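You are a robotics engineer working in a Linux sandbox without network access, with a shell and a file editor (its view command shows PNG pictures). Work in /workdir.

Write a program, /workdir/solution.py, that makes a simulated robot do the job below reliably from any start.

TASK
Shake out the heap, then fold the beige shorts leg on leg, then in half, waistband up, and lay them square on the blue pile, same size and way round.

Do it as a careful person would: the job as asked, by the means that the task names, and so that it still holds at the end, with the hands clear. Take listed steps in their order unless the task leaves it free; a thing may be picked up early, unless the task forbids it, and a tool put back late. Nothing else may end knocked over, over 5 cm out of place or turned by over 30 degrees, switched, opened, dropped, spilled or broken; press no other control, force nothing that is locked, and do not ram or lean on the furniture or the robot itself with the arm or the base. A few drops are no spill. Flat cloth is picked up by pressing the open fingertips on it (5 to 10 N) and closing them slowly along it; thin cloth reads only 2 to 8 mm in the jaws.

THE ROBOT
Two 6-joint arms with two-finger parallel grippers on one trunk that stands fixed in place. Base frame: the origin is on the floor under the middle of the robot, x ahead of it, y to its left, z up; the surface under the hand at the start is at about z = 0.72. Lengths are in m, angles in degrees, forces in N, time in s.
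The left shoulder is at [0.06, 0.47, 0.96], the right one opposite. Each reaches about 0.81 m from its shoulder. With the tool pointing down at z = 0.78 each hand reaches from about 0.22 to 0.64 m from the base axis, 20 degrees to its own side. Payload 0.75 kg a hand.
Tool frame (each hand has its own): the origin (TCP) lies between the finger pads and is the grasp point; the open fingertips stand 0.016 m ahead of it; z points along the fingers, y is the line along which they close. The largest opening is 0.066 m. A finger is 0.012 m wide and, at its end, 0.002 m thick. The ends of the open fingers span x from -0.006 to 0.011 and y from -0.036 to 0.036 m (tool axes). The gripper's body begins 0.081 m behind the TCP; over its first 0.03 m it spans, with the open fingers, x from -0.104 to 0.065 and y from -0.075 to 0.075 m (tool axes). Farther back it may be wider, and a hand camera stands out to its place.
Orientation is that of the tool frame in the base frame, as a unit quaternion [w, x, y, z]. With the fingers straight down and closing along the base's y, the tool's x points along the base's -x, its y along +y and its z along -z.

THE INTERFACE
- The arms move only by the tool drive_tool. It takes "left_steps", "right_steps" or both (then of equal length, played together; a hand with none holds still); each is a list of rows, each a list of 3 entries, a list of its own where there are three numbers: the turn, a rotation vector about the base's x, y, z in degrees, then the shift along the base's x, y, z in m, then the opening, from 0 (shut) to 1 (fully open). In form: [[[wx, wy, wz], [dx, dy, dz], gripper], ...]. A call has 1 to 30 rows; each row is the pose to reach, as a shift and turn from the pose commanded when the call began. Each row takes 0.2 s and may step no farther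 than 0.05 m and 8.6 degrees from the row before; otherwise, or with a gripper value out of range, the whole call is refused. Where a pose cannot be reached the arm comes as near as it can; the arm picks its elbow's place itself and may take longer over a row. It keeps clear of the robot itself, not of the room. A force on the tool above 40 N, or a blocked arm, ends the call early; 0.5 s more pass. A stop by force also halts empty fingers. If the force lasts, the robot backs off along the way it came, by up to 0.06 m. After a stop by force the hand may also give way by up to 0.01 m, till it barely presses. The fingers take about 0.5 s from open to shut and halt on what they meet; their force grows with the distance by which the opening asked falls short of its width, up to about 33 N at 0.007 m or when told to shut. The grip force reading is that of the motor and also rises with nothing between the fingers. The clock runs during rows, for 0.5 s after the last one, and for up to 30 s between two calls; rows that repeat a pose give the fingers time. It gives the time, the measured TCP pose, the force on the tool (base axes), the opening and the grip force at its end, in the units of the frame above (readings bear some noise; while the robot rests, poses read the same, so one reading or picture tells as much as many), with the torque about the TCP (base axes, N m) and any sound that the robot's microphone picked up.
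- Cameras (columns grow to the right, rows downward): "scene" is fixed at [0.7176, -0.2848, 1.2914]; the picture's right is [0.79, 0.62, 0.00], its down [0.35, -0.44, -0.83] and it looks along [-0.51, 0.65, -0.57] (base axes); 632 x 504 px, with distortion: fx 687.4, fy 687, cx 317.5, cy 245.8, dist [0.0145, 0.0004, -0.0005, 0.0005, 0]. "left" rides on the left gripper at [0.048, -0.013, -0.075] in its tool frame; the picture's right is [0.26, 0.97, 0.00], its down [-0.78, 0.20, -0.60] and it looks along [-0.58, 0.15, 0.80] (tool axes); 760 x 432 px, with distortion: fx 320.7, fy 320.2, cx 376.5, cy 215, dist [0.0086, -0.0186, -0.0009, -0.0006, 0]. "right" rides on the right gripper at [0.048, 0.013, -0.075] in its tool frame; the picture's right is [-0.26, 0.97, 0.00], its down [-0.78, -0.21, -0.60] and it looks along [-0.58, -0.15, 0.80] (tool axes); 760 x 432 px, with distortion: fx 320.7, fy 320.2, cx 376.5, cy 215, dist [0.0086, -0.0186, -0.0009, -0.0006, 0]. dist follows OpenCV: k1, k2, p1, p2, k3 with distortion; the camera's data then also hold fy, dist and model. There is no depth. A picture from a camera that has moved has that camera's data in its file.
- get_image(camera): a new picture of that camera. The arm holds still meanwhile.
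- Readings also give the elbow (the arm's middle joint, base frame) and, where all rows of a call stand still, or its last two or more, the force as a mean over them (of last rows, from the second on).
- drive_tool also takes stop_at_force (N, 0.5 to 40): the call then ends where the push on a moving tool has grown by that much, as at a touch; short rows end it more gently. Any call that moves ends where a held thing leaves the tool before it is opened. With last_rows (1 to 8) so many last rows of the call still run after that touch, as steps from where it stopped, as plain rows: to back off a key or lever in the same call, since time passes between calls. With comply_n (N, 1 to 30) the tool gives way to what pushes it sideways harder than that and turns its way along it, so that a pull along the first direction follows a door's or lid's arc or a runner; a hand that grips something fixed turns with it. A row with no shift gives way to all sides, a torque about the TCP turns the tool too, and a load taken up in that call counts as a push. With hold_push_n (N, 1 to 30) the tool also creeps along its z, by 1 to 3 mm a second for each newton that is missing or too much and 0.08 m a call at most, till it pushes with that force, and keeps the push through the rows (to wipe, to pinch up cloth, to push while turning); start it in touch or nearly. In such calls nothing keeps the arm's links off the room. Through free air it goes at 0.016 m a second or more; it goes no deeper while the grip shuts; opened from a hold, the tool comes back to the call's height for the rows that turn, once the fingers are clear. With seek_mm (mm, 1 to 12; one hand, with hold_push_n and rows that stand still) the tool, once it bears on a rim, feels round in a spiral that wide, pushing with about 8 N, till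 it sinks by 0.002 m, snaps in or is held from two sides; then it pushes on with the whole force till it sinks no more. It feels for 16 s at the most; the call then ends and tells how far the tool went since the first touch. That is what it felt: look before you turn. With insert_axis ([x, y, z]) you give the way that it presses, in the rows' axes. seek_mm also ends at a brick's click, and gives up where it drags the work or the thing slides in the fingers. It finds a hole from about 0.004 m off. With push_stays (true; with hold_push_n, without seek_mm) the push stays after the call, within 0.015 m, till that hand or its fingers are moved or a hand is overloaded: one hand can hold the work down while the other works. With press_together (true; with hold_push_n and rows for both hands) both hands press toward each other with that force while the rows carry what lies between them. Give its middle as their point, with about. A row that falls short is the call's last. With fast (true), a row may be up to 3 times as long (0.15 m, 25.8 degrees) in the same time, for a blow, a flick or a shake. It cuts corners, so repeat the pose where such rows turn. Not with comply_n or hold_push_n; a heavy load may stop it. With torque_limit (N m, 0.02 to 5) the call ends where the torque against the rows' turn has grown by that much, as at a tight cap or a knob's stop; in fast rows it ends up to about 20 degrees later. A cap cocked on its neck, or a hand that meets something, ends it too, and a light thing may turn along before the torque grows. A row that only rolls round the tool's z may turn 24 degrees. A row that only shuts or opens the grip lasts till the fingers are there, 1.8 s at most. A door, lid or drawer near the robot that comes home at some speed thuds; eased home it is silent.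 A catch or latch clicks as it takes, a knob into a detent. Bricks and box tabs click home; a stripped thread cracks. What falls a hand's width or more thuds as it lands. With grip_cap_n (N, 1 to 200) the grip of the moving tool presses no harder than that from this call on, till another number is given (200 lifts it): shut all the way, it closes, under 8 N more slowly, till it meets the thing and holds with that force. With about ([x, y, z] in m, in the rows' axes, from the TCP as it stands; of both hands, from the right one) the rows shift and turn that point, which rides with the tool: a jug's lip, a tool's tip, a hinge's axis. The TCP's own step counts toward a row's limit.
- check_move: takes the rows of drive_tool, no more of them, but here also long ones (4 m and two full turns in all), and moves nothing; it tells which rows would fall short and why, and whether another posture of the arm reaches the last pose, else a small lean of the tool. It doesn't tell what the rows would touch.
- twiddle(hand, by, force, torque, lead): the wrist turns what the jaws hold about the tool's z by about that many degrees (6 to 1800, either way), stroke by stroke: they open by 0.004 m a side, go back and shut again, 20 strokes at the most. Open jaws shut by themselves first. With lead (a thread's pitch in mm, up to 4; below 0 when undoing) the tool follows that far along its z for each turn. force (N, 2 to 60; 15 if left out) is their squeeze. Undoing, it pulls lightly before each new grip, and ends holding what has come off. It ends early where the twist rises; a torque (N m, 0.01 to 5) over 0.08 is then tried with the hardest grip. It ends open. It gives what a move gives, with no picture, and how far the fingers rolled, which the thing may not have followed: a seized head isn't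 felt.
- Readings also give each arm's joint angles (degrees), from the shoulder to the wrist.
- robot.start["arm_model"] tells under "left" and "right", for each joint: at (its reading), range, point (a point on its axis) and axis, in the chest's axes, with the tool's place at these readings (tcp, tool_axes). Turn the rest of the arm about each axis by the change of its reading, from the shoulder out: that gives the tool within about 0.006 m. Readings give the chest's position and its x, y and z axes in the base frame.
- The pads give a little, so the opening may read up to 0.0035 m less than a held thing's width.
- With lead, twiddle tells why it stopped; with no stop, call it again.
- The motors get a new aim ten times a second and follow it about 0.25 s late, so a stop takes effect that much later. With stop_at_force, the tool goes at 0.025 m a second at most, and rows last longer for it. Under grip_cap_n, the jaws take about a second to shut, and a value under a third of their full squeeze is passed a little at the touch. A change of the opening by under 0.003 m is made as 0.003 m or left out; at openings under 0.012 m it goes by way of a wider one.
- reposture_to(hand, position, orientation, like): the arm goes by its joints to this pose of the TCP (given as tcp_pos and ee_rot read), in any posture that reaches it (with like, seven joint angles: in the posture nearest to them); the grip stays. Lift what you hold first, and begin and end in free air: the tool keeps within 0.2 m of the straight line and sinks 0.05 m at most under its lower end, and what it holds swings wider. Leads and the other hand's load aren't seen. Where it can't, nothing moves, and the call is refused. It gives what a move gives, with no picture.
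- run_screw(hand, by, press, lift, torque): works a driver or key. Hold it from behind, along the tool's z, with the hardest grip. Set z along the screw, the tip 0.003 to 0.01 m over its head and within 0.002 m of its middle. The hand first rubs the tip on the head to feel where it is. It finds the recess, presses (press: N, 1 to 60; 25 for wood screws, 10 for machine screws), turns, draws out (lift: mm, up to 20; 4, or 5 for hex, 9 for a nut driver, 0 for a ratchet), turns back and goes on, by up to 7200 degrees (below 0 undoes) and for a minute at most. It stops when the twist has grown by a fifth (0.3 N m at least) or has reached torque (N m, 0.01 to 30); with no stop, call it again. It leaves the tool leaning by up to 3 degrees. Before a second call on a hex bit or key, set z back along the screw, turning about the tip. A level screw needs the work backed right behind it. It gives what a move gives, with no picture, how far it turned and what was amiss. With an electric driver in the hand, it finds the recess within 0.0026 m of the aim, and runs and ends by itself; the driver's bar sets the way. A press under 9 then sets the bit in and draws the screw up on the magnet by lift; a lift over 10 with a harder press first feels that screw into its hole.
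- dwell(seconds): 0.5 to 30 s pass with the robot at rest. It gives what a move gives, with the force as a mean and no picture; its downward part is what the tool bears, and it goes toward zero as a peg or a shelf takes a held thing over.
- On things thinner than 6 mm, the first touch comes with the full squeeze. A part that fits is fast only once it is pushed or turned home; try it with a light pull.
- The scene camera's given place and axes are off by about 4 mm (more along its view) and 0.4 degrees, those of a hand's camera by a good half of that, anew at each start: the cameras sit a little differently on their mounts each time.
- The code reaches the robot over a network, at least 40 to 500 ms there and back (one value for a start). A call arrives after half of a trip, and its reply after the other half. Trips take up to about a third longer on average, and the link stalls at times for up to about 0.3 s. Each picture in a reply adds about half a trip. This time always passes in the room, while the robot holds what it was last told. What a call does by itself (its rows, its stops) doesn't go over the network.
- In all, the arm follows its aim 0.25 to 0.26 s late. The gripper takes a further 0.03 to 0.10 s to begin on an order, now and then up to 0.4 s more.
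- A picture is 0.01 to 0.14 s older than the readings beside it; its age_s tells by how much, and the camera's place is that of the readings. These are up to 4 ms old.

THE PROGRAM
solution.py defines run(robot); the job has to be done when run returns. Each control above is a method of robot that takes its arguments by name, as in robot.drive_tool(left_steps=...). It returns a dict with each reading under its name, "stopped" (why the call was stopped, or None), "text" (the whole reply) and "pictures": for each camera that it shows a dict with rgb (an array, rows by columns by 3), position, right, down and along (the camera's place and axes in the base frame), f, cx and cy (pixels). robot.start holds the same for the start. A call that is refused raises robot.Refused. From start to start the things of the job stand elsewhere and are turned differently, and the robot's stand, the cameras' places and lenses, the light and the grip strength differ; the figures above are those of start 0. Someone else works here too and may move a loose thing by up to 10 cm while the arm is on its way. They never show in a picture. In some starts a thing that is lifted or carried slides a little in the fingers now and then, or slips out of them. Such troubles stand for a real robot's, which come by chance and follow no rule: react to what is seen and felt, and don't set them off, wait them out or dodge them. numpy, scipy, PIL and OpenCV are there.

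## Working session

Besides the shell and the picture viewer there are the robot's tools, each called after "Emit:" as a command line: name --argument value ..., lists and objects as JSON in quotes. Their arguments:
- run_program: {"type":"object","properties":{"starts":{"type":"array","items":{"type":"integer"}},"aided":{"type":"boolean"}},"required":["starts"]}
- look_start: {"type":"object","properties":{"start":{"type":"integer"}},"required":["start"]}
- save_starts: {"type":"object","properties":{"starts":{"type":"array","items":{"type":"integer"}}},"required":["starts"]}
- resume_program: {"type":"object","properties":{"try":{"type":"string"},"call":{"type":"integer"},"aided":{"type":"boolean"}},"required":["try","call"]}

Start 0 reads:
time_s: 0.0
left_tcp_pos: [0.489, 0.3494, 0.9781]
left_ee_rot: [-0.008, 0.0, 1.0, 0.001]
left_force: [0.9, -0.4, 0.3]
left_torque: [0.02, 0.03, -0.01]
left_width: 0.0661
left_grasp_force: 0.0
left_joint angles: [15.7, 18.8, 0.0, 80.3, 0.1, 81.9, 15.6]
left_elbow: [0.2071, 0.4289, 1.2249]
right_tcp_pos: [0.3521, -0.0114, 0.9536]
right_ee_rot: [-0.004, -0.002, 1.0, -0.008]
right_force: [0.0, 0.5, 0.3]
right_torque: [-0.01, 0.01, 0.01]
right_width: 0.0661
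right_grasp_force: 0.1
right_joint angles: [57.5, 42.8, 0.0, 44.6, -0.1, 93.7, 57.3]
right_elbow: [0.1931, -0.2611, 1.1398]
chest position: [-0.0001, -0.0, 0.9599]
chest axes: [[1.0, 0.0004, 0.0], [-0.0004, 1.0, 0.0], [0.0, 0.0, 1.0]]
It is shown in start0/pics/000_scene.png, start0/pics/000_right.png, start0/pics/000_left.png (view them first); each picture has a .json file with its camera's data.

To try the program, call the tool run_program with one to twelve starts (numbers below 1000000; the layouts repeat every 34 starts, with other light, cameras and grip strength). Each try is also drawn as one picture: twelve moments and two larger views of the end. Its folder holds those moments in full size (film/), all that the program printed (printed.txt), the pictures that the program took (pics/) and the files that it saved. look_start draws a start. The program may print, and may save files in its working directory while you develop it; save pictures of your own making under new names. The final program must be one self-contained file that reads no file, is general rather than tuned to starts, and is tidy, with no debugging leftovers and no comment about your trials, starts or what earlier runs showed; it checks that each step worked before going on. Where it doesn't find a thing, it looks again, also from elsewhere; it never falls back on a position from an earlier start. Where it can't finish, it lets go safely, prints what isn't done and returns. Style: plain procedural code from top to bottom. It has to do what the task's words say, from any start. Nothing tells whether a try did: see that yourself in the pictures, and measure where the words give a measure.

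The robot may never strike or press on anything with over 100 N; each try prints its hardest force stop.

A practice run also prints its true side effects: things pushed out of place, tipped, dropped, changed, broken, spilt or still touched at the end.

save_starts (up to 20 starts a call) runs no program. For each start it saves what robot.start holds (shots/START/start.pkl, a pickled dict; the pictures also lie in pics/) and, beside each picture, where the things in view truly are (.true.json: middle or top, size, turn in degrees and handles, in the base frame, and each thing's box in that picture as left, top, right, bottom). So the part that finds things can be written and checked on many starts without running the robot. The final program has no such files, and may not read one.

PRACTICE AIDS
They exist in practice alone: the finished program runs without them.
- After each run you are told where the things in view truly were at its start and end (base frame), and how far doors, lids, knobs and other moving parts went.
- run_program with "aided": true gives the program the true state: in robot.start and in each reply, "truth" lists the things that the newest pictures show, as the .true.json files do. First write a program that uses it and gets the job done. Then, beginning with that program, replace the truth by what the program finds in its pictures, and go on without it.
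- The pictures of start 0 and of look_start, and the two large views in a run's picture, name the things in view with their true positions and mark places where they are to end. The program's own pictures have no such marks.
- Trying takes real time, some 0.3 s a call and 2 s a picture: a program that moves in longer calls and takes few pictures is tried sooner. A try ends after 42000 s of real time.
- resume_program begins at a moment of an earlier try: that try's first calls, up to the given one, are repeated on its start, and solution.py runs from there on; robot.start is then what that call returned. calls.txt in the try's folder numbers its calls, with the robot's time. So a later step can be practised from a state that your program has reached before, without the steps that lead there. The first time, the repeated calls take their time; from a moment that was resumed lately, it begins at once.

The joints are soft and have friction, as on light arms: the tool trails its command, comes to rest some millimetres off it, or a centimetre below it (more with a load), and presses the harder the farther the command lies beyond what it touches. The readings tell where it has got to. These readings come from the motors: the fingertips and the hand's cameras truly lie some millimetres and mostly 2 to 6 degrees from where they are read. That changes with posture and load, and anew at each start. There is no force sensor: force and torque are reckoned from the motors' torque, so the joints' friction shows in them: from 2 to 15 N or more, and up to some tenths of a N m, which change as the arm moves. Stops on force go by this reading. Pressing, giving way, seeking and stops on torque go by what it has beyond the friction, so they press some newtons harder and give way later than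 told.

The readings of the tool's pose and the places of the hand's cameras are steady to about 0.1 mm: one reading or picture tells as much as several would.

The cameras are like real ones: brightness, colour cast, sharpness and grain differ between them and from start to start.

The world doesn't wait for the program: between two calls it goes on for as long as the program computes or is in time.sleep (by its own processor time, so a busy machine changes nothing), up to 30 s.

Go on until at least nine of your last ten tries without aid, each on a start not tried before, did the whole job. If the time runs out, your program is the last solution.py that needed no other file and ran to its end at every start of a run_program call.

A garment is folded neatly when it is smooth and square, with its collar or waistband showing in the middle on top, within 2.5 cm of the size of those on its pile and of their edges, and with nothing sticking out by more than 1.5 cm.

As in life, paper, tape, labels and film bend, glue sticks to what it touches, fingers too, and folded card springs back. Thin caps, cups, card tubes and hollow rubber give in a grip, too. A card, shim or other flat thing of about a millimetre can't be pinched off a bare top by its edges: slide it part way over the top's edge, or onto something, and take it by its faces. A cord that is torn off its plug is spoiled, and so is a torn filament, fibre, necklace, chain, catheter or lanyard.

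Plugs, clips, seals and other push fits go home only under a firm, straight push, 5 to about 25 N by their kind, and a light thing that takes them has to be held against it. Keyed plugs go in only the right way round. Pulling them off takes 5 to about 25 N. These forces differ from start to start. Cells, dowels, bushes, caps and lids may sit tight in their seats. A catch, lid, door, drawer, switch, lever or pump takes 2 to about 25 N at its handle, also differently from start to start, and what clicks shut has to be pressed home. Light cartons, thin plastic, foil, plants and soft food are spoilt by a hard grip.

```bash
cd /workdir; ls -laR . | head -50; cat start0/pics/*.json; nproc; free -g; python3 -c "import cv2, scipy, numpy, sys; print(cv2.__version__, scipy.__version__, numpy.__version__, sys.version)"
```

```text
.:
total 16
drwxr-xr-x  4 agent agent 4096 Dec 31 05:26 .
drwxr-xr-x 22 root  root  4096 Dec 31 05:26 ..
drwxr-xr-x  2 agent agent 4096 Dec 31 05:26 pics
drwxr-xr-x  3 agent agent 4096 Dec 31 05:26 start0

./pics:
total 8
drwxr-xr-x 2 agent agent 4096 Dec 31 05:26 .
drwxr-xr-x 4 agent agent 4096 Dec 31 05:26 ..

./start0:
total 12
drwxr-xr-x 3 agent agent 4096 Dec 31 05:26 .
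drwxr-xr-x 4 agent agent 4096 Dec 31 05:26 ..
drwxr-xr-x 2 agent agent 4096 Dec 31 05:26 pics

./start0/pics:
total 1360
drwxr-xr-x 2 agent agent   4096 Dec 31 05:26 .
drwxr-xr-x 3 agent agent   4096 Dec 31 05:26 ..
-rw-r--r-- 1 agent agent    277 Jan  1  1970 000_left.json
-rw-r--r-- 1 agent agent 473906 Jan  1  1970 000_left.png
-rw-r--r-- 1 agent agent    278 Jan  1  1970 000_right.json
-rw-r--r-- 1 agent agent 425948 Jan  1  1970 000_right.png
-rw-r--r-- 1 agent agent    275 Jan  1  1970 000_scene.json
-rw-r--r-- 1 agent agent 468120 Jan  1  1970 000_scene.png
{"position": [0.4423, 0.3363, 1.0541], "right": [-0.2555, 0.9668, 0.005], "down": [0.7847, 0.2044, 0.5853], "along": [0.5648, 0.1534, -0.8109], "f": 320.7, "cx": 376.5, "cy": 215.0, "fy": 320.2, "dist": [0.0086, -0.0186, -0.0009, -0.0006, 0], "model": "radial", "age_s": 0.029}{"position": [0.3045, 0.0029, 1.0297], "right": [0.252, 0.9675, -0.018], "down": [0.7813, -0.1925, 0.5938], "along": [0.5711, -0.1637, -0.8044], "f": 320.7, "cx": 376.5, "cy": 215.0, "fy": 320.2, "dist": [0.0086, -0.0186, -0.0009, -0.0006, 0], "model": "radial", "age_s": 0.026}{"position": [0.7176, -0.2848, 1.2914], "right": [0.7862, 0.618, 0.0], "down": [0.3492, -0.4442, -0.8251], "along": [-0.5099, 0.6486, -0.5651], "f": 687.4, "cx": 317.5, "cy": 245.8, "fy": 687.0, "dist": [0.0145, 0.0004, -0.0005, 0.0005, 0], "model": "radial", "age_s": 0.082}2
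               total        used        free      shared  buff/cache   available
Mem:               3           0           3           0           0           3
Swap:              0           0           0
4.12.0 1.16.1 2.3.5 3.13.15 (main, Aug  5 2026, 12:25:43) [GCC 15.3.0]
```

View /workdir/start0/pics/000_scene.png

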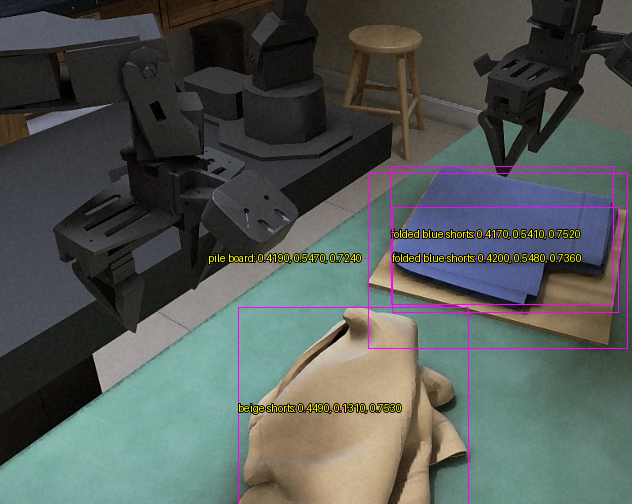

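View /workdir/start0/pics/000_right.png

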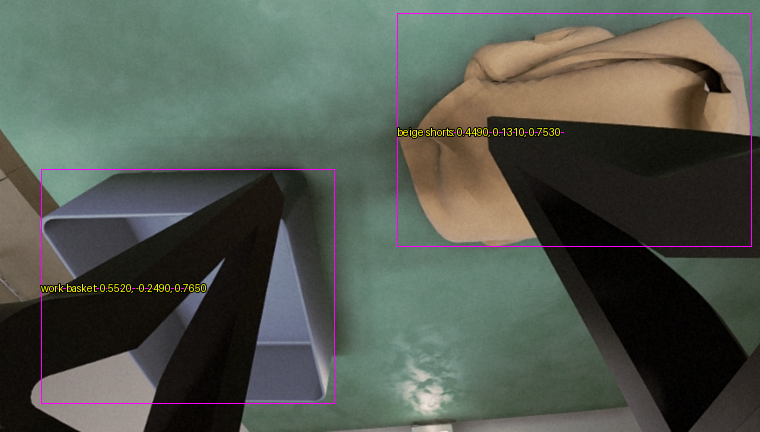

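View /workdir/start0/pics/000_left.png

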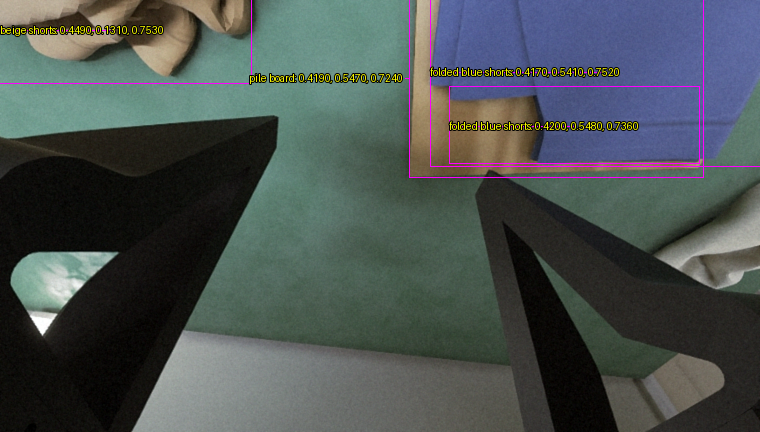

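Emit:
save_starts --starts '[0,1,2,3,4,5,6,7,8,9,10,11,12,13,14,15,16,17,18,19]'

```text
shots/0: start.pkl, pics/000_scene.true.json, pics/000_right.true.json, pics/000_left.true.json
shots/1: start.pkl, pics/000_scene.true.json, pics/000_right.true.json, pics/000_left.true.json
shots/2: start.pkl, pics/000_scene.true.json, pics/000_right.true.json, pics/000_left.true.json
shots/3: start.pkl, pics/000_scene.true.json, pics/000_right.true.json, pics/000_left.true.json
shots/4: start.pkl, pics/000_scene.true.json, pics/000_right.true.json, pics/000_left.true.json
shots/5: start.pkl, pics/000_scene.true.json, pics/000_right.true.json, pics/000_left.true.json
shots/6: start.pkl, pics/000_scene.true.json, pics/000_right.true.json, pics/000_left.true.json
shots/7: start.pkl, pics/000_scene.true.json, pics/000_right.true.json, pics/000_left.true.json
shots/8: start.pkl, pics/000_scene.true.json, pics/000_right.true.json, pics/000_left.true.json
shots/9: start.pkl, pics/000_scene.true.json, pics/000_right.true.json, pics/000_left.true.json
shots/10: start.pkl, pics/000_scene.true.json, pics/000_right.true.json, pics/000_left.true.json
shots/11: start.pkl, pics/000_scene.true.json, pics/000_right.true.json, pics/000_left.true.json
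shots/12: start.pkl, pics/000_scene.true.json, pics/000_right.true.json, pics/000_left.true.json
shots/13: start.pkl, pics/000_scene.true.json, pics/000_right.true.json, pics/000_left.true.json
shots/14: start.pkl, pics/000_scene.true.json, pics/000_right.true.json, pics/000_left.true.json
shots/15: start.pkl, pics/000_scene.true.json, pics/000_right.true.json, pics/000_left.true.json
shots/16: start.pkl, pics/000_scene.true.json, pics/000_right.true.json, pics/000_left.true.json
shots/17: start.pkl, pics/000_scene.true.json, pics/000_right.true.json, pics/000_left.true.json
shots/18: start.pkl, pics/000_scene.true.json, pics/000_right.true.json, pics/000_left.true.json
shots/19: start.pkl, pics/000_scene.true.json, pics/000_right.true.json, pics/000_left.true.json
```

Emit:
look_start --start 1

```text
time_s: 0.0
left_tcp_pos: [0.4051, 0.2709, 1.0404]
left_ee_rot: [-0.007, 0.001, 1.0, 0.003]
left_force: [-0.3, 0.0, -0.5]
left_torque: [0.0, -0.04, 0.0]
left_width: 0.0661
left_grasp_force: 0.0
left_joint angles: [30.0, 8.2, 0.0, 83.4, 0.1, 89.3, 29.8]
left_elbow: [0.1479, 0.419, 1.2478]
right_tcp_pos: [0.3494, -0.0486, 1.0137]
right_ee_rot: [-0.005, -0.003, 1.0, -0.008]
right_force: [1.1, 1.8, -0.1]
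right_torque: [-0.05, 0.01, 0.04]
right_width: 0.0661
right_grasp_force: 0.0
right_joint angles: [55.5, 34.0, 0.0, 48.7, 0.0, 98.4, 55.2]
right_elbow: [0.1829, -0.291, 1.1751]
chest position: [0.0002, 0.0001, 0.96]
chest axes: [[1.0, 0.0, 0.0], [0.0, 1.0, 0.0], [0.0, 0.0, 1.0]]
pictures: runs/002_start1/pics/000_scene.png, runs/002_start1/pics/000_right.png, runs/002_start1/pics/000_left.png
```

```bash
cd /workdir; ls shots/0 shots/0/pics; for c in scene right left; do cat shots/0/pics/000_$c.true.json; echo; done; python3 -c "
import pickle
s=pickle.load(open('shots/0/start.pkl','rb'))
for k,v in s.items():
    if k=='pictures':
        for c,p in v.items(): print(c,{a:(b if a!='rgb' else b.shape) for a,b in p.items()})
    else: print(k,':',v)
"
```

```text
shots/0:
pics
start.pkl

shots/0/pics:
000_left.json
000_left.png
000_left.true.json
000_right.json
000_right.png
000_right.true.json
000_scene.json
000_scene.png
000_scene.true.json
{"time_s": 0.0, "things": [{"name": "beige shorts", "centre": [0.449, 0.131, 0.753], "corners": [[0.356, 0.205, 0.754], [0.411, -0.018, 0.722], [0.53, 0.007, 0.723], [0.503, 0.236, 0.721]], "top_z": 0.835, "own_corners": [[0.403, 0.141, 0.721], [0.412, 0.012, 0.721], [0.517, 0.013, 0.726], [0.542, 0.161, 0.722]], "lies_open": 0.18, "neck": [0.469, 0.055, 0.721], "box": [238, 307, 468, 506]}, {"name": "folded blue shorts", "centre": [0.417, 0.541, 0.752], "size": [0.317, 0.278, 0.016], "yaw": -74.0, "tilt": 0, "foot_top_z": [0.744, 0.76], "box": [391, 166, 613, 304]}, {"name": "folded blue shorts", "centre": [0.42, 0.548, 0.736], "size": [0.317, 0.278, 0.016], "yaw": -77.0, "tilt": 0, "foot_top_z": [0.728, 0.744], "box": [392, 207, 618, 312]}, {"name": "pile board", "centre": [0.419, 0.547, 0.724], "size": [0.34, 0.31, 0.008], "yaw":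 -76.0, "tilt": 0, "foot_top_z": [0.72, 0.728], "box": [368, 173, 627, 348]}, {"name": "work basket", "centre": [0.552, -0.249, 0.765], "size": [0.29, 0.22, 0.09], "yaw": -9.0, "tilt": 0, "foot_top_z": [0.72, 0.81]}]}
{"time_s": 0.0, "things": [{"name": "beige shorts", "centre": [0.449, 0.131, 0.753], "corners": [[0.356, 0.205, 0.754], [0.411, -0.018, 0.722], [0.53, 0.007, 0.723], [0.503, 0.236, 0.721]], "top_z": 0.835, "own_corners": [[0.403, 0.141, 0.721], [0.412, 0.012, 0.721], [0.517, 0.013, 0.726], [0.542, 0.161, 0.722]], "lies_open": 0.18, "neck": [0.469, 0.055, 0.721], "box": [397, 13, 751, 246]}, {"name": "folded blue shorts", "centre": [0.417, 0.541, 0.752], "size": [0.317, 0.278, 0.016], "yaw": -74.0, "tilt": 0, "foot_top_z": [0.744, 0.76]}, {"name": "folded blue shorts", "centre": [0.42, 0.548, 0.736], "size": [0.317, 0.278, 0.016], "yaw": -77.0, "tilt": 0, "foot_top_z": [0.728, 0.744]}, {"name": "pile board", "centre": [0.419, 0.547, 0.724], "size": [0.34, 0.31, 0.008], "yaw": -76.0, "tilt": 0, "foot_top_z": [0.72, 0.728]}, {"name": "work basket", "centre": [0.552, -0.249, 0.765], "size": [0.29, 0.22, 0.09], "yaw": -9.0, "tilt": 0, "foot_top_z": [0.72, 0.81], "box": [41, 169, 334, 403]}]}
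{"time_s": 0.0, "things": [{"name": "beige shorts", "centre": [0.449, 0.131, 0.753], "corners": [[0.356, 0.205, 0.754], [0.411, -0.018, 0.722], [0.53, 0.007, 0.723], [0.503, 0.236, 0.721]], "top_z": 0.835, "own_corners": [[0.403, 0.141, 0.721], [0.412, 0.012, 0.721], [0.517, 0.013, 0.726], [0.542, 0.161, 0.722]], "lies_open": 0.18, "neck": [0.469, 0.055, 0.721], "box": [-21, -22, 251, 83]}, {"name": "folded blue shorts", "centre": [0.417, 0.541, 0.752], "size": [0.317, 0.278, 0.016], "yaw": -74.0, "tilt": 0, "foot_top_z": [0.744, 0.76], "box": [430, -23, 775, 166]}, {"name": "folded blue shorts", "centre": [0.42, 0.548, 0.736], "size": [0.317, 0.278, 0.016], "yaw": -77.0, "tilt": 0, "foot_top_z": [0.728, 0.744], "box": [449, 86, 699, 163]}, {"name": "pile board", "centre": [0.419, 0.547, 0.724], "size": [0.34, 0.31, 0.008], "yaw": -76.0, "tilt": 0, "foot_top_z": [0.72, 0.728], "box": [409, -23, 703, 177]}, {"name": "work basket", "centre": [0.552, -0.249, 0.765], "size": [0.29, 0.22, 0.09], "yaw": -9.0, "tilt": 0, "foot_top_z": [0.72, 0.81]}]}
stopped : None
text : time_s: 0.0
left_tcp_pos: [0.489, 0.3494, 0.9781]
left_ee_rot: [-0.008, 0.0, 1.0, 0.001]
left_force: [0.9, -0.4, 0.3]
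left_torque: [0.02, 0.03, -0.01]
left_width: 0.0661
left_grasp_force: 0.0
left_joint angles: [15.7, 18.8, 0.0, 80.3, 0.1, 81.9, 15.6]
left_elbow: [0.2071, 0.4289, 1.2249]
right_tcp_pos: [0.3521, -0.0114, 0.9536]
right_ee_rot: [-0.004, -0.002, 1.0, -0.008]
right_force: [0.0, 0.5, 0.3]
right_torque: [-0.01, 0.01, 0.01]
right_width: 0.0661
right_grasp_force: 0.1
right_joint angles: [57.5, 42.8, 0.0, 44.6, -0.1, 93.7, 57.3]
right_elbow: [0.1931, -0.2611, 1.1398]
chest position: [-0.0001, -0.0, 0.9599]
chest axes: [[1.0, 0.0004, 0.0], [-0.0004, 1.0, 0.0], [0.0, 0.0, 1.0]]
time_s : 0.0
left_tcp_pos : [0.489, 0.3494, 0.9781]
left_ee_rot : [-0.008, 0.0, 1.0, 0.001]
left_force : [0.9, -0.4, 0.3]
left_torque : [0.02, 0.03, -0.01]
left_width : 0.0661
left_grasp_force : 0.0
left_joint angles : [15.7, 18.8, 0.0, 80.3, 0.1, 81.9, 15.6]
left_elbow : [0.2071, 0.4289, 1.2249]
right_tcp_pos : [0.3521, -0.0114, 0.9536]
right_ee_rot : [-0.004, -0.002, 1.0, -0.008]
right_force : [0.0, 0.5, 0.3]
right_torque : [-0.01, 0.01, 0.01]
right_width : 0.0661
right_grasp_force : 0.1
right_joint angles : [57.5, 42.8, 0.0, 44.6, -0.1, 93.7, 57.3]
right_elbow : [0.1931, -0.2611, 1.1398]
chest position : [-0.0001, -0.0, 0.9599]
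chest axes : [[1.0, 0.0004, 0.0], [-0.0004, 1.0, 0.0], [0.0, 0.0, 1.0]]
scene {'position': array([ 0.7176, -0.2848,  1.2914]), 'right': array([0.7862, 0.618 , 0.    ]), 'down': array([ 0.3492, -0.4442, -0.8251]), 'along': array([-0.5099,  0.6486, -0.5651]), 'f': 687.4, 'cx': 317.5, 'cy': 245.8, 'fy': 687.0, 'dist': array([ 0.0145,  0.0004, -0.0005,  0.0005,  0.    ]), 'model': 'radial', 'age_s': 0.082, 'rgb': (504, 632, 3)}
right {'position': array([0.3045, 0.0029, 1.0297]), 'right': array([ 0.252 ,  0.9675, -0.018 ]), 'down': array([ 0.7813, -0.1925,  0.5938]), 'along': array([ 0.5711, -0.1637, -0.8044]), 'f': 320.7, 'cx': 376.5, 'cy': 215.0, 'fy': 320.2, 'dist': array([ 0.0086, -0.0186, -0.0009, -0.0006,  0.    ]), 'model': 'radial', 'age_s': 0.026, 'rgb': (432, 760, 3)}
left {'position': array([0.4423, 0.3363, 1.0541]), 'right': array([-0.2555,  0.9668,  0.005 ]), 'down': array([0.7847, 0.2044, 0.5853]), 'along': array([ 0.5648,  0.1534, -0.8109]), 'f': 320.7, 'cx': 376.5, 'cy': 215.0, 'fy': 320.2, 'dist': array([ 0.0086, -0.0186, -0.0009, -0.0006,  0.    ]), 'model': 'radial', 'age_s': 0.029, 'rgb': (432, 760, 3)}
arm_model : {'left': {'at': [15.68, 18.77, 0.0, 80.28, 0.13, 81.89, 15.55], 'range': [[-175.0, 175.0], [-104.0, 70.0], [0.0, 0.0], [2.0, 178.0], [-175.0, 175.0], [-105.0, 126.0], [-175.0, 175.0]], 'point': [[0.06, 0.47, -0.0481], [0.06, 0.47, 0.0], [0.06, 0.47, 0.0], [0.2072, 0.4287, 0.2649], [0.3974, 0.3753, 0.2334], [0.4925, 0.3486, 0.2177], [0.4908, 0.3489, 0.113]], 'axis': [[0.0, 0.0, -1.0], [0.2702, 0.9628, 0.0], [0.0, 0.0, 0.0], [0.2702, 0.9628, 0.0], [-0.9508, 0.2669, 0.1573], [0.2699, 0.9629, -0.0022], [0.0163, -0.0023, 0.9999]], 'slides': [False, False, False, False, False, False, False], 'tcp': [0.4893, 0.3491, 0.018], 'tool_axes': [[-0.9999, 0.001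, 0.0155], [0.001, 1.0, 0.0023], [-0.0155, 0.0023, -0.9999]]}, 'right': {'at': [57.53, 42.77, 0.0, 44.63, -0.05, 93.65, 57.28], 'range': [[-175.0, 175.0], [-104.0, 70.0], [0.0, 0.0], [2.0, 178.0], [-175.0, 175.0], [-105.0, 126.0], [-175.0, 175.0]], 'point': [[0.06, -0.47, -0.048], [0.06, -0.47, 0.0], [0.06, -0.47, 0.0], [0.1928, -0.2612, 0.1798], [0.3001, -0.0927, 0.1888], [0.3537, -0.0084, 0.1934], [0.3528, -0.0101, 0.0886]], 'axis': [[0.0, 0.0, 1.0], [-0.8437, 0.5368, 0.0], [0.0, 0.0, 0.0], [-0.8437, 0.5368, 0.0], [0.5363, 0.8428, 0.0453], [-0.8437, 0.5368, -0.0009], [-0.0091, -0.016, -0.9998]], 'slides': [False, False, False, False, False, False, False], 'tcp': [0.352, -0.0116, -0.0063], 'tool_axes': [[-1.0, -0.0035, 0.0084], [-0.0036, 0.9999, -0.016], [-0.0083, -0.016, -0.9998]]}}
```

```bash
cd /workdir; mkdir -p tmp; cat > mont.py <<'E'
import sys,cv2,numpy as np
def mont(files,out,cols=4,w=470):
    ims=[]
    for f in files:
        im=cv2.imread(f) if isinstance(f,str) else f
        im=cv2.resize(im,(w,int(im.shape[0]*w/im.shape[1])),interpolation=cv2.INTER_AREA)
        if isinstance(f,str): cv2.putText(im,'/'.join(f.split('/')[-3:])[-36:],(3,14),0,0.45,(0,255,255),1)
        ims.append(im)
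    h=max(i.shape[0] for i in ims)
    ims=[np.pad(i,((0,h-i.shape[0]),(0,0),(0,0))) for i in ims]
    while len(ims)%cols: ims.append(ims[0]*0)
    cv2.imwrite(out,np.vstack([np.hstack(ims[i:i+cols]) for i in range(0,len(ims),cols)]))
if __name__=='__main__':
    mont(sys.argv[4:],sys.argv[1],int(sys.argv[2]),int(sys.argv[3]))
E
python3 mont.py tmp/a.png 4 470 $(for i in $(seq 0 11); do echo shots/$i/pics/000_scene.png; done); python3 mont.py tmp/b.png 4 470 $(for i in $(seq 12 19); do echo shots/$i/pics/000_scene.png; done)
```

```text
(no output)
```

View /workdir/tmp/a.png

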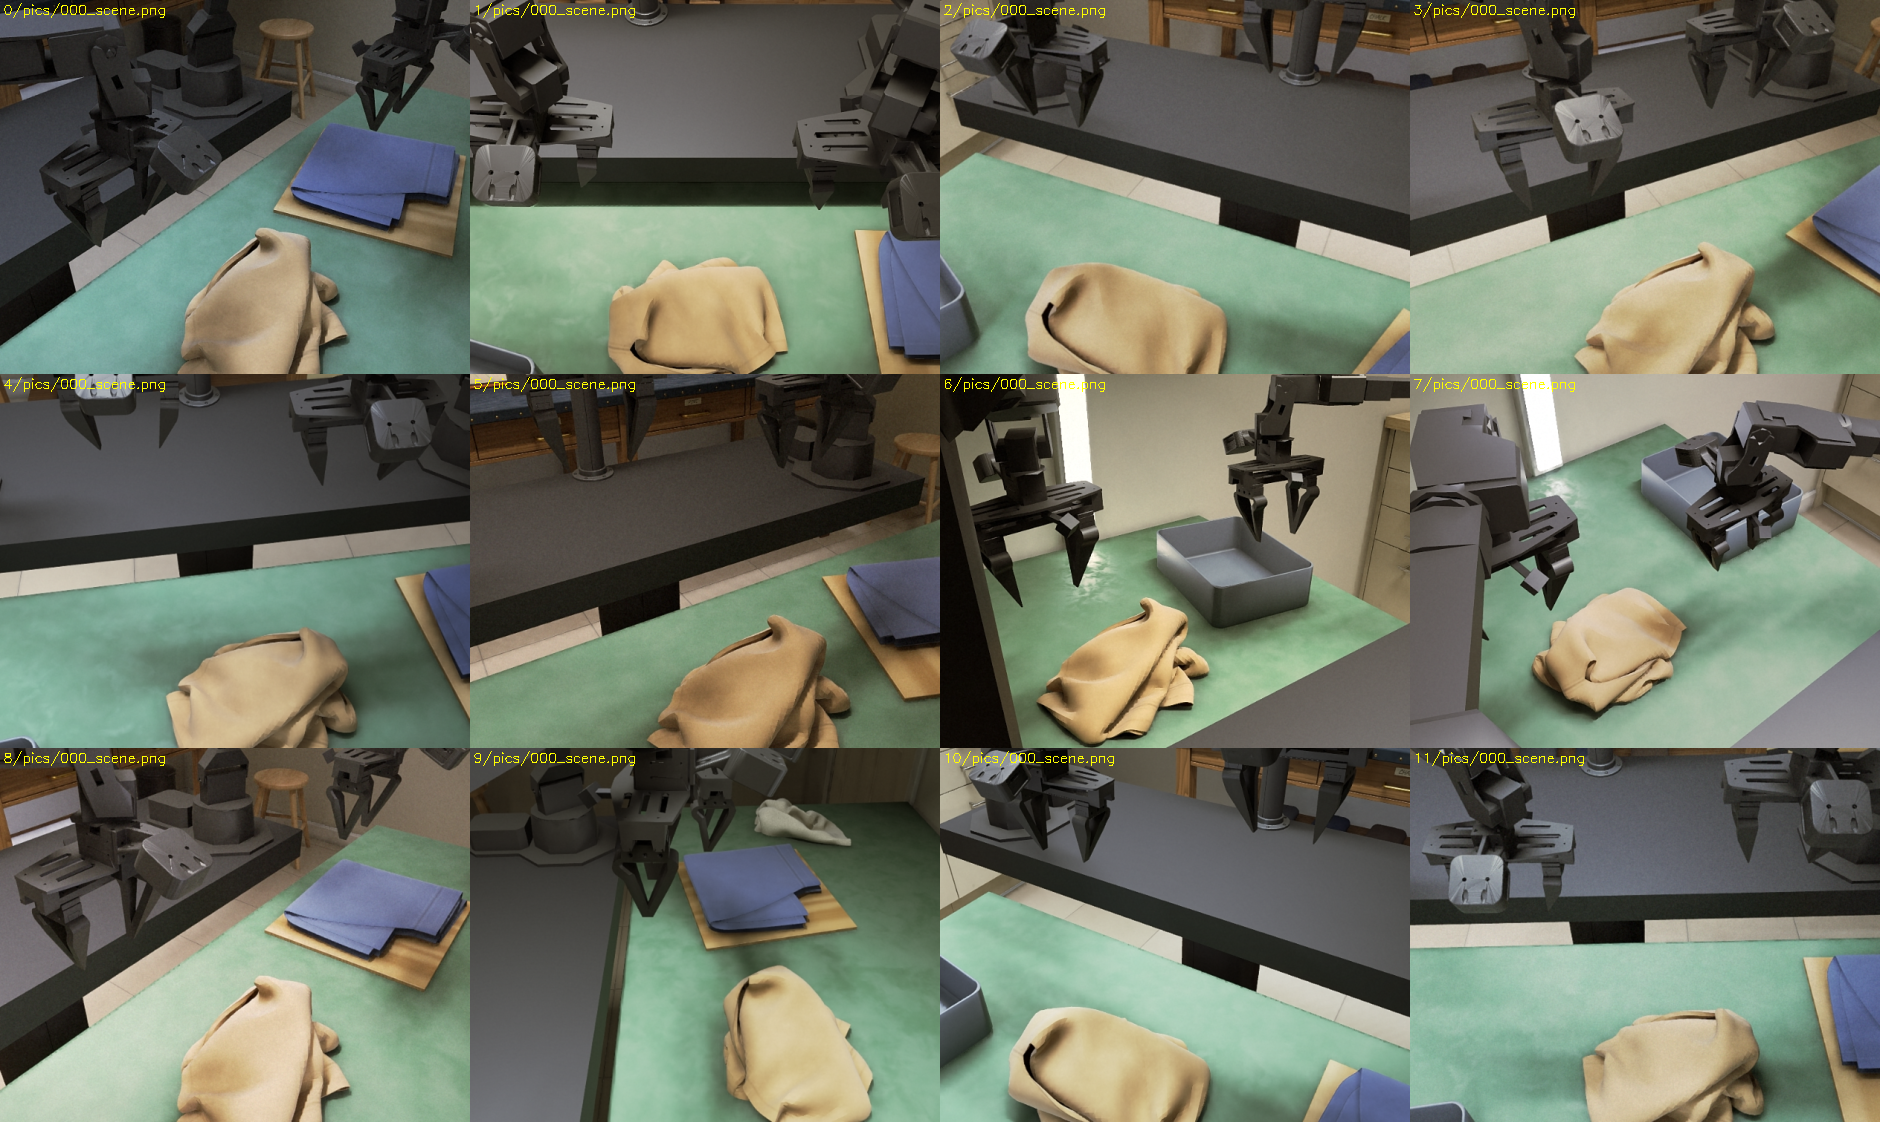

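View /workdir/tmp/b.png

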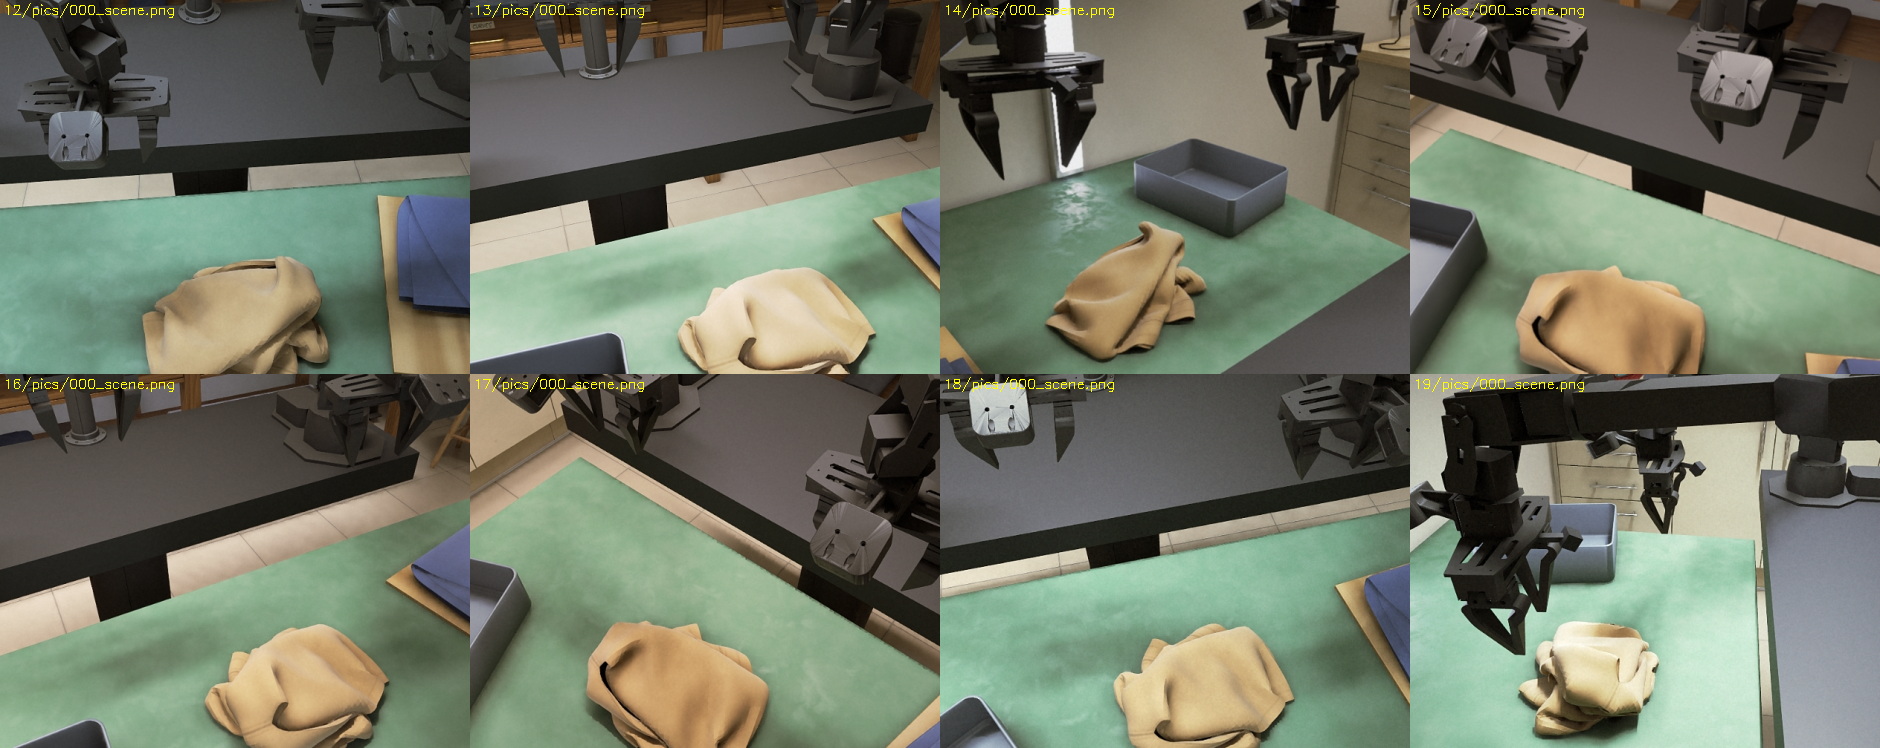

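Emit:
save_starts --starts '[20,21,22,23,24,25,26,27,28,29,30,31,32,33,34,35]'

```text
shots/20: start.pkl, pics/000_scene.true.json, pics/000_right.true.json, pics/000_left.true.json
shots/21: start.pkl, pics/000_scene.true.json, pics/000_right.true.json, pics/000_left.true.json
shots/22: start.pkl, pics/000_scene.true.json, pics/000_right.true.json, pics/000_left.true.json
shots/23: start.pkl, pics/000_scene.true.json, pics/000_right.true.json, pics/000_left.true.json
shots/24: start.pkl, pics/000_scene.true.json, pics/000_right.true.json, pics/000_left.true.json
shots/25: start.pkl, pics/000_scene.true.json, pics/000_right.true.json, pics/000_left.true.json
shots/26: start.pkl, pics/000_scene.true.json, pics/000_right.true.json, pics/000_left.true.json
shots/27: start.pkl, pics/000_scene.true.json, pics/000_right.true.json, pics/000_left.true.json
shots/28: start.pkl, pics/000_scene.true.json, pics/000_right.true.json, pics/000_left.true.json
shots/29: start.pkl, pics/000_scene.true.json, pics/000_right.true.json, pics/000_left.true.json
shots/30: start.pkl, pics/000_scene.true.json, pics/000_right.true.json, pics/000_left.true.json
shots/31: start.pkl, pics/000_scene.true.json, pics/000_right.true.json, pics/000_left.true.json
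shots/32: start.pkl, pics/000_scene.true.json, pics/000_right.true.json, pics/000_left.true.json
shots/33: start.pkl, pics/000_scene.true.json, pics/000_right.true.json, pics/000_left.true.json
shots/34: start.pkl, pics/000_scene.true.json, pics/000_right.true.json, pics/000_left.true.json
shots/35: start.pkl, pics/000_scene.true.json, pics/000_right.true.json, pics/000_left.true.json
```

```bash
cd /workdir; python3 -c "
import json,numpy as np
for i in range(36):
    th={}
    for c in ['scene','left','right']:
        t=json.load(open(f'shots/{i}/pics/000_{c}.true.json'))
        for x in t['things']:
            th.setdefault(x['name'],x)
    b=th['beige shorts'];c=np.array(b['centre'])
    cam=json.load(open(f'shots/{i}/pics/000_scene.json'))
    print(i,b['centre'],'own',np.round((np.array(b['own_corners'])-c)[:,:2]*100).astype(int).tolist(),'neck',np.round((np.array(b['neck'])-c)[:2]*100),b['top_z'],b['lies_open'],'cam',np.round(cam['position'],2),cam['f'])
    print('     ',[(k[:12],v['centre'],v.get('yaw')) for k,v in th.items() if k!='beige shorts'],th.get('folded blue shorts',{}).get('size'))
"
```

```text
0 [0.449, 0.131, 0.753] own [[-5, 1], [-4, -12], [7, -12], [9, 3]] neck [ 2. -8.] 0.835 0.18 cam [ 0.72 -0.28  1.29] 687.4
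      [('folded blue ', [0.417, 0.541, 0.752], -74.0), ('pile board', [0.419, 0.547, 0.724], -76.0), ('work basket', [0.552, -0.249, 0.765], -9.0)] [0.317, 0.278, 0.016]
1 [0.411, 0.089, 0.753] own [[5, -1], [4, 12], [-7, 12], [-9, -3]] neck [-2.  8.] 0.835 0.18 cam [0.7  0.11 1.47] 687.4
      [('folded blue ', [0.401, 0.532, 0.752], -90.0), ('work basket', [0.597, -0.237, 0.765], -16.0), ('pile board', [0.405, 0.537, 0.724], -92.0)] [0.317, 0.278, 0.016]
2 [0.461, -0.061, 0.753] own [[5, -1], [4, 12], [-7, 12], [-9, -3]] neck [-2.  8.] 0.835 0.18 cam [0.82 0.2  1.31] 687.4
      [('work basket', [0.628, -0.385, 0.765], -24.0)] None
3 [0.449, -0.019, 0.753] own [[-5, 1], [-4, -12], [7, -12], [9, 3]] neck [ 2. -8.] 0.835 0.18 cam [ 0.81 -0.26  1.31] 687.4
      [('work basket', [0.638, -0.421, 0.765], -3.0), ('folded blue ', [0.458, 0.425, 0.752], -75.0)] [0.317, 0.278, 0.016]
4 [0.449, 0.031, 0.753] own [[-5, 1], [-4, -12], [7, -12], [9, 3]] neck [ 2. -8.] 0.835 0.18 cam [ 0.77 -0.07  1.42] 687.4
      [('folded blue ', [0.394, 0.459, 0.752], -86.0)] [0.317, 0.278, 0.016]
5 [0.449, -0.019, 0.753] own [[-5, 1], [-4, -12], [7, -12], [9, 3]] neck [ 2. -8.] 0.835 0.18 cam [ 0.82 -0.33  1.25] 687.4
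      [('folded blue ', [0.441, 0.371, 0.752], -110.0), ('pile board', [0.447, 0.375, 0.724], -111.0)] [0.317, 0.278, 0.016]
6 [0.411, 0.189, 0.753] own [[5, -1], [4, 12], [-7, 12], [-9, -3]] neck [-2.  8.] 0.835 0.18 cam [-0.16  0.49  1.26] 687.4
      [('work basket', [0.573, -0.131, 0.765], -9.0), ('folded blue ', [0.401, 0.631, 0.752], -74.0), ('pile board', [0.403, 0.637, 0.724], -75.0)] [0.317, 0.278, 0.016]
7 [0.449, 0.181, 0.753] own [[-5, 1], [-4, -12], [7, -12], [9, 3]] neck [ 2. -8.] 0.835 0.18 cam [0.01 0.41 1.45] 687.4
      [('folded blue ', [0.384, 0.602, 0.752], -78.0), ('work basket', [0.63, -0.233, 0.765], -3.0), ('pile board', [0.387, 0.608, 0.724], -79.0)] [0.317, 0.278, 0.016]
8 [0.449, 0.081, 0.753] own [[-5, 1], [-4, -12], [7, -12], [9, 3]] neck [ 2. -8.] 0.835 0.18 cam [ 0.7  -0.33  1.28] 687.4
      [('folded blue ', [0.391, 0.533, 0.752], -85.0), ('pile board', [0.394, 0.539, 0.724], -87.0), ('work basket', [0.58, -0.293, 0.765], 5.0)] [0.317, 0.278, 0.016]
9 [0.449, -0.019, 0.753] own [[-5, 1], [-4, -12], [7, -12], [9, 3]] neck [ 2. -8.] 0.835 0.18 cam [ 0.3  -0.52  1.33] 687.4
      [('folded blue ', [0.46, 0.416, 0.752], -79.0)] [0.317, 0.278, 0.016]
10 [0.461, 0.039, 0.753] own [[5, -1], [4, 12], [-7, 12], [-9, -3]] neck [-2.  8.] 0.835 0.18 cam [0.79 0.34 1.31] 687.4
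      [('work basket', [0.59, -0.285, 0.765], -9.0), ('folded blue ', [0.421, 0.46, 0.752], -89.0)] [0.317, 0.278, 0.016]
11 [0.449, 0.131, 0.753] own [[-5, 1], [-4, -12], [7, -12], [9, 3]] neck [ 2. -8.] 0.835 0.18 cam [0.76 0.07 1.44] 687.4
      [('work basket', [0.661, -0.244, 0.765], 7.0), ('folded blue ', [0.388, 0.517, 0.752], -90.0)] [0.317, 0.278, 0.016]
12 [0.449, 0.031, 0.753] own [[-5, 1], [-4, -12], [7, -12], [9, 3]] neck [ 2. -8.] 0.835 0.18 cam [ 0.76 -0.01  1.43] 687.4
      [('folded blue ', [0.403, 0.417, 0.752], -100.0), ('work basket', [0.649, -0.315, 0.765], -17.0), ('pile board', [0.408, 0.421, 0.724], -101.0)] [0.317, 0.278, 0.016]
13 [0.511, 0.09, 0.753] own [[5, -1], [4, 12], [-7, 12], [-9, -3]] neck [-2.  8.] 0.835 0.18 cam [ 0.9  -0.13  1.31] 687.4
      [] None
14 [0.461, 0.089, 0.753] own [[5, -1], [4, 12], [-7, 12], [-9, -3]] neck [-2.  8.] 0.835 0.18 cam [-0.12  0.47  1.27] 687.4
      [('folded blue ', [0.412, 0.513, 0.752], -83.0), ('pile board', [0.415, 0.518, 0.724], -84.0)] [0.317, 0.278, 0.016]
15 [0.461, 0.09, 0.753] own [[5, -1], [4, 12], [-7, 12], [-9, -3]] neck [-2.  8.] 0.835 0.18 cam [0.75 0.29 1.4 ] 687.4
      [('work basket', [0.56, -0.238, 0.765], 9.0)] None
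16 [0.511, 0.09, 0.753] own [[5, -1], [4, 12], [-7, 12], [-9, -3]] neck [-2.  8.] 0.835 0.18 cam [ 0.86 -0.18  1.35] 687.4
      [('folded blue ', [0.488, 0.568, 0.752], -77.0)] [0.317, 0.278, 0.016]
17 [0.461, -0.061, 0.753] own [[5, -1], [4, 12], [-7, 12], [-9, -3]] neck [-2.  8.] 0.835 0.18 cam [0.68 0.19 1.44] 687.4
      [('folded blue ', [0.387, 0.389, 0.752], -101.0), ('pile board', [0.392, 0.394, 0.724], -102.0)] [0.317, 0.278, 0.016]
18 [0.461, 0.039, 0.753] own [[5, -1], [4, 12], [-7, 12], [-9, -3]] neck [-2.  8.] 0.835 0.18 cam [ 0.74 -0.05  1.47] 687.4
      [('folded blue ', [0.462, 0.507, 0.752], -84.0)] [0.317, 0.278, 0.016]
19 [0.449, 0.131, 0.753] own [[-5, 1], [-4, -12], [7, -12], [9, 3]] neck [ 2. -8.] 0.835 0.18 cam [0.26 0.72 1.29] 687.4
      [('folded blue ', [0.441, 0.588, 0.752], -103.0), ('pile board', [0.446, 0.592, 0.724], -104.0), ('work basket', [0.641, -0.252, 0.765], 10.0)] [0.317, 0.278, 0.016]
20 [0.449, 0.181, 0.753] own [[-5, 1], [-4, -12], [7, -12], [9, 3]] neck [ 2. -8.] 0.835 0.18 cam [0.85 0.25 1.33] 687.4
      [('folded blue ', [0.433, 0.578, 0.752], -85.0), ('pile board', [0.436, 0.584, 0.724], -87.0), ('work basket', [0.646, -0.186, 0.765], 12.0)] [0.317, 0.278, 0.016]
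21 [0.399, 0.181, 0.753] own [[-5, 1], [-4, -12], [7, -12], [9, 3]] neck [ 2. -8.] 0.835 0.18 cam [0.21 0.77 1.37] 687.4
      [('work basket', [0.529, -0.188, 0.765], 8.0), ('folded blue ', [0.408, 0.644, 0.752], -92.0), ('pile board', [0.412, 0.649, 0.724], -94.0)] [0.317, 0.278, 0.016]
22 [0.461, -0.061, 0.753] own [[5, -1], [4, 12], [-7, 12], [-9, -3]] neck [-2.  8.] 0.835 0.18 cam [ 0.81 -0.01  1.39] 687.4
      [] None
23 [0.461, 0.09, 0.753] own [[5, -1], [4, 12], [-7, 12], [-9, -3]] neck [-2.  8.] 0.835 0.18 cam [ 0.06 -0.27  1.41] 687.4
      [('folded blue ', [0.461, 0.523, 0.752], -77.0), ('pile board', [0.463, 0.529, 0.724], -78.0), ('work basket', [0.645, -0.284, 0.765], 4.0)] [0.317, 0.278, 0.016]
24 [0.499, 0.081, 0.753] own [[-5, 1], [-4, -12], [7, -12], [9, 3]] neck [ 2. -8.] 0.835 0.18 cam [ 0.87 -0.18  1.32] 687.4
      [] None
25 [0.461, 0.09, 0.753] own [[5, -1], [4, 12], [-7, 12], [-9, -3]] neck [-2.  8.] 0.835 0.18 cam [ 0.6  -0.45  1.24] 687.4
      [('work basket', [0.655, -0.227, 0.765], 23.0)] None
26 [0.449, 0.031, 0.753] own [[-5, 1], [-4, -12], [7, -12], [9, 3]] neck [ 2. -8.] 0.835 0.18 cam [0.72 0.03 1.46] 687.4
      [] None
27 [0.411, 0.039, 0.753] own [[5, -1], [4, 12], [-7, 12], [-9, -3]] neck [-2.  8.] 0.835 0.18 cam [0.72 0.18 1.41] 687.4
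      [('work basket', [0.56, -0.316, 0.765], 7.0)] None
28 [0.449, 0.081, 0.753] own [[-5, 1], [-4, -12], [7, -12], [9, 3]] neck [ 2. -8.] 0.835 0.18 cam [-0.03  0.38  1.42] 687.4
      [('work basket', [0.613, -0.261, 0.765], 26.0), ('folded blue ', [0.43, 0.508, 0.752], -79.0)] [0.317, 0.278, 0.016]
29 [0.449, 0.181, 0.753] own [[-5, 1], [-4, -12], [7, -12], [9, 3]] neck [ 2. -8.] 0.835 0.18 cam [ 0.87 -0.05  1.24] 687.4
      [('folded blue ', [0.457, 0.618, 0.752], -70.0), ('pile board', [0.459, 0.625, 0.724], -71.0), ('work basket', [0.556, -0.197, 0.765], 5.0)] [0.317, 0.278, 0.016]
30 [0.449, 0.081, 0.753] own [[-5, 1], [-4, -12], [7, -12], [9, 3]] neck [ 2. -8.] 0.835 0.18 cam [0.77 0.43 1.3 ] 687.4
      [('folded blue ', [0.386, 0.464, 0.752], -100.0), ('pile board', [0.391, 0.469, 0.724], -101.0)] [0.317, 0.278, 0.016]
31 [0.461, 0.039, 0.753] own [[5, -1], [4, 12], [-7, 12], [-9, -3]] neck [-2.  8.] 0.835 0.18 cam [ 0.69 -0.17  1.44] 687.4
      [('work basket', [0.601, -0.261, 0.765], -21.0), ('folded blue ', [0.427, 0.54, 0.752], -106.0), ('pile board', [0.433, 0.544, 0.724], -107.0)] [0.317, 0.278, 0.016]
32 [0.461, 0.039, 0.753] own [[5, -1], [4, 12], [-7, 12], [-9, -3]] neck [-2.  8.] 0.835 0.18 cam [0.85 0.27 1.26] 687.4
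      [] None
33 [0.449, 0.181, 0.753] own [[-5, 1], [-4, -12], [7, -12], [9, 3]] neck [ 2. -8.] 0.835 0.18 cam [ 0.84 -0.11  1.35] 687.4
      [('folded blue ', [0.43, 0.571, 0.752], -82.0), ('work basket', [0.642, -0.186, 0.765], -13.0), ('pile board', [0.433, 0.577, 0.724], -83.0)] [0.317, 0.278, 0.016]
34 [0.449, 0.131, 0.753] own [[-5, 1], [-4, -12], [7, -12], [9, 3]] neck [ 2. -8.] 0.835 0.18 cam [ 0.75 -0.26  1.31] 687.4
      [('folded blue ', [0.417, 0.54, 0.752], -75.0), ('pile board', [0.419, 0.547, 0.724], -76.0)] [0.317, 0.278, 0.016]
35 [0.411, 0.089, 0.753] own [[5, -1], [4, 12], [-7, 12], [-9, -3]] neck [-2.  8.] 0.835 0.18 cam [0.8  0.21 1.32] 687.4
      [('folded blue ', [0.401, 0.532, 0.752], -90.0)] [0.317, 0.278, 0.016]
```

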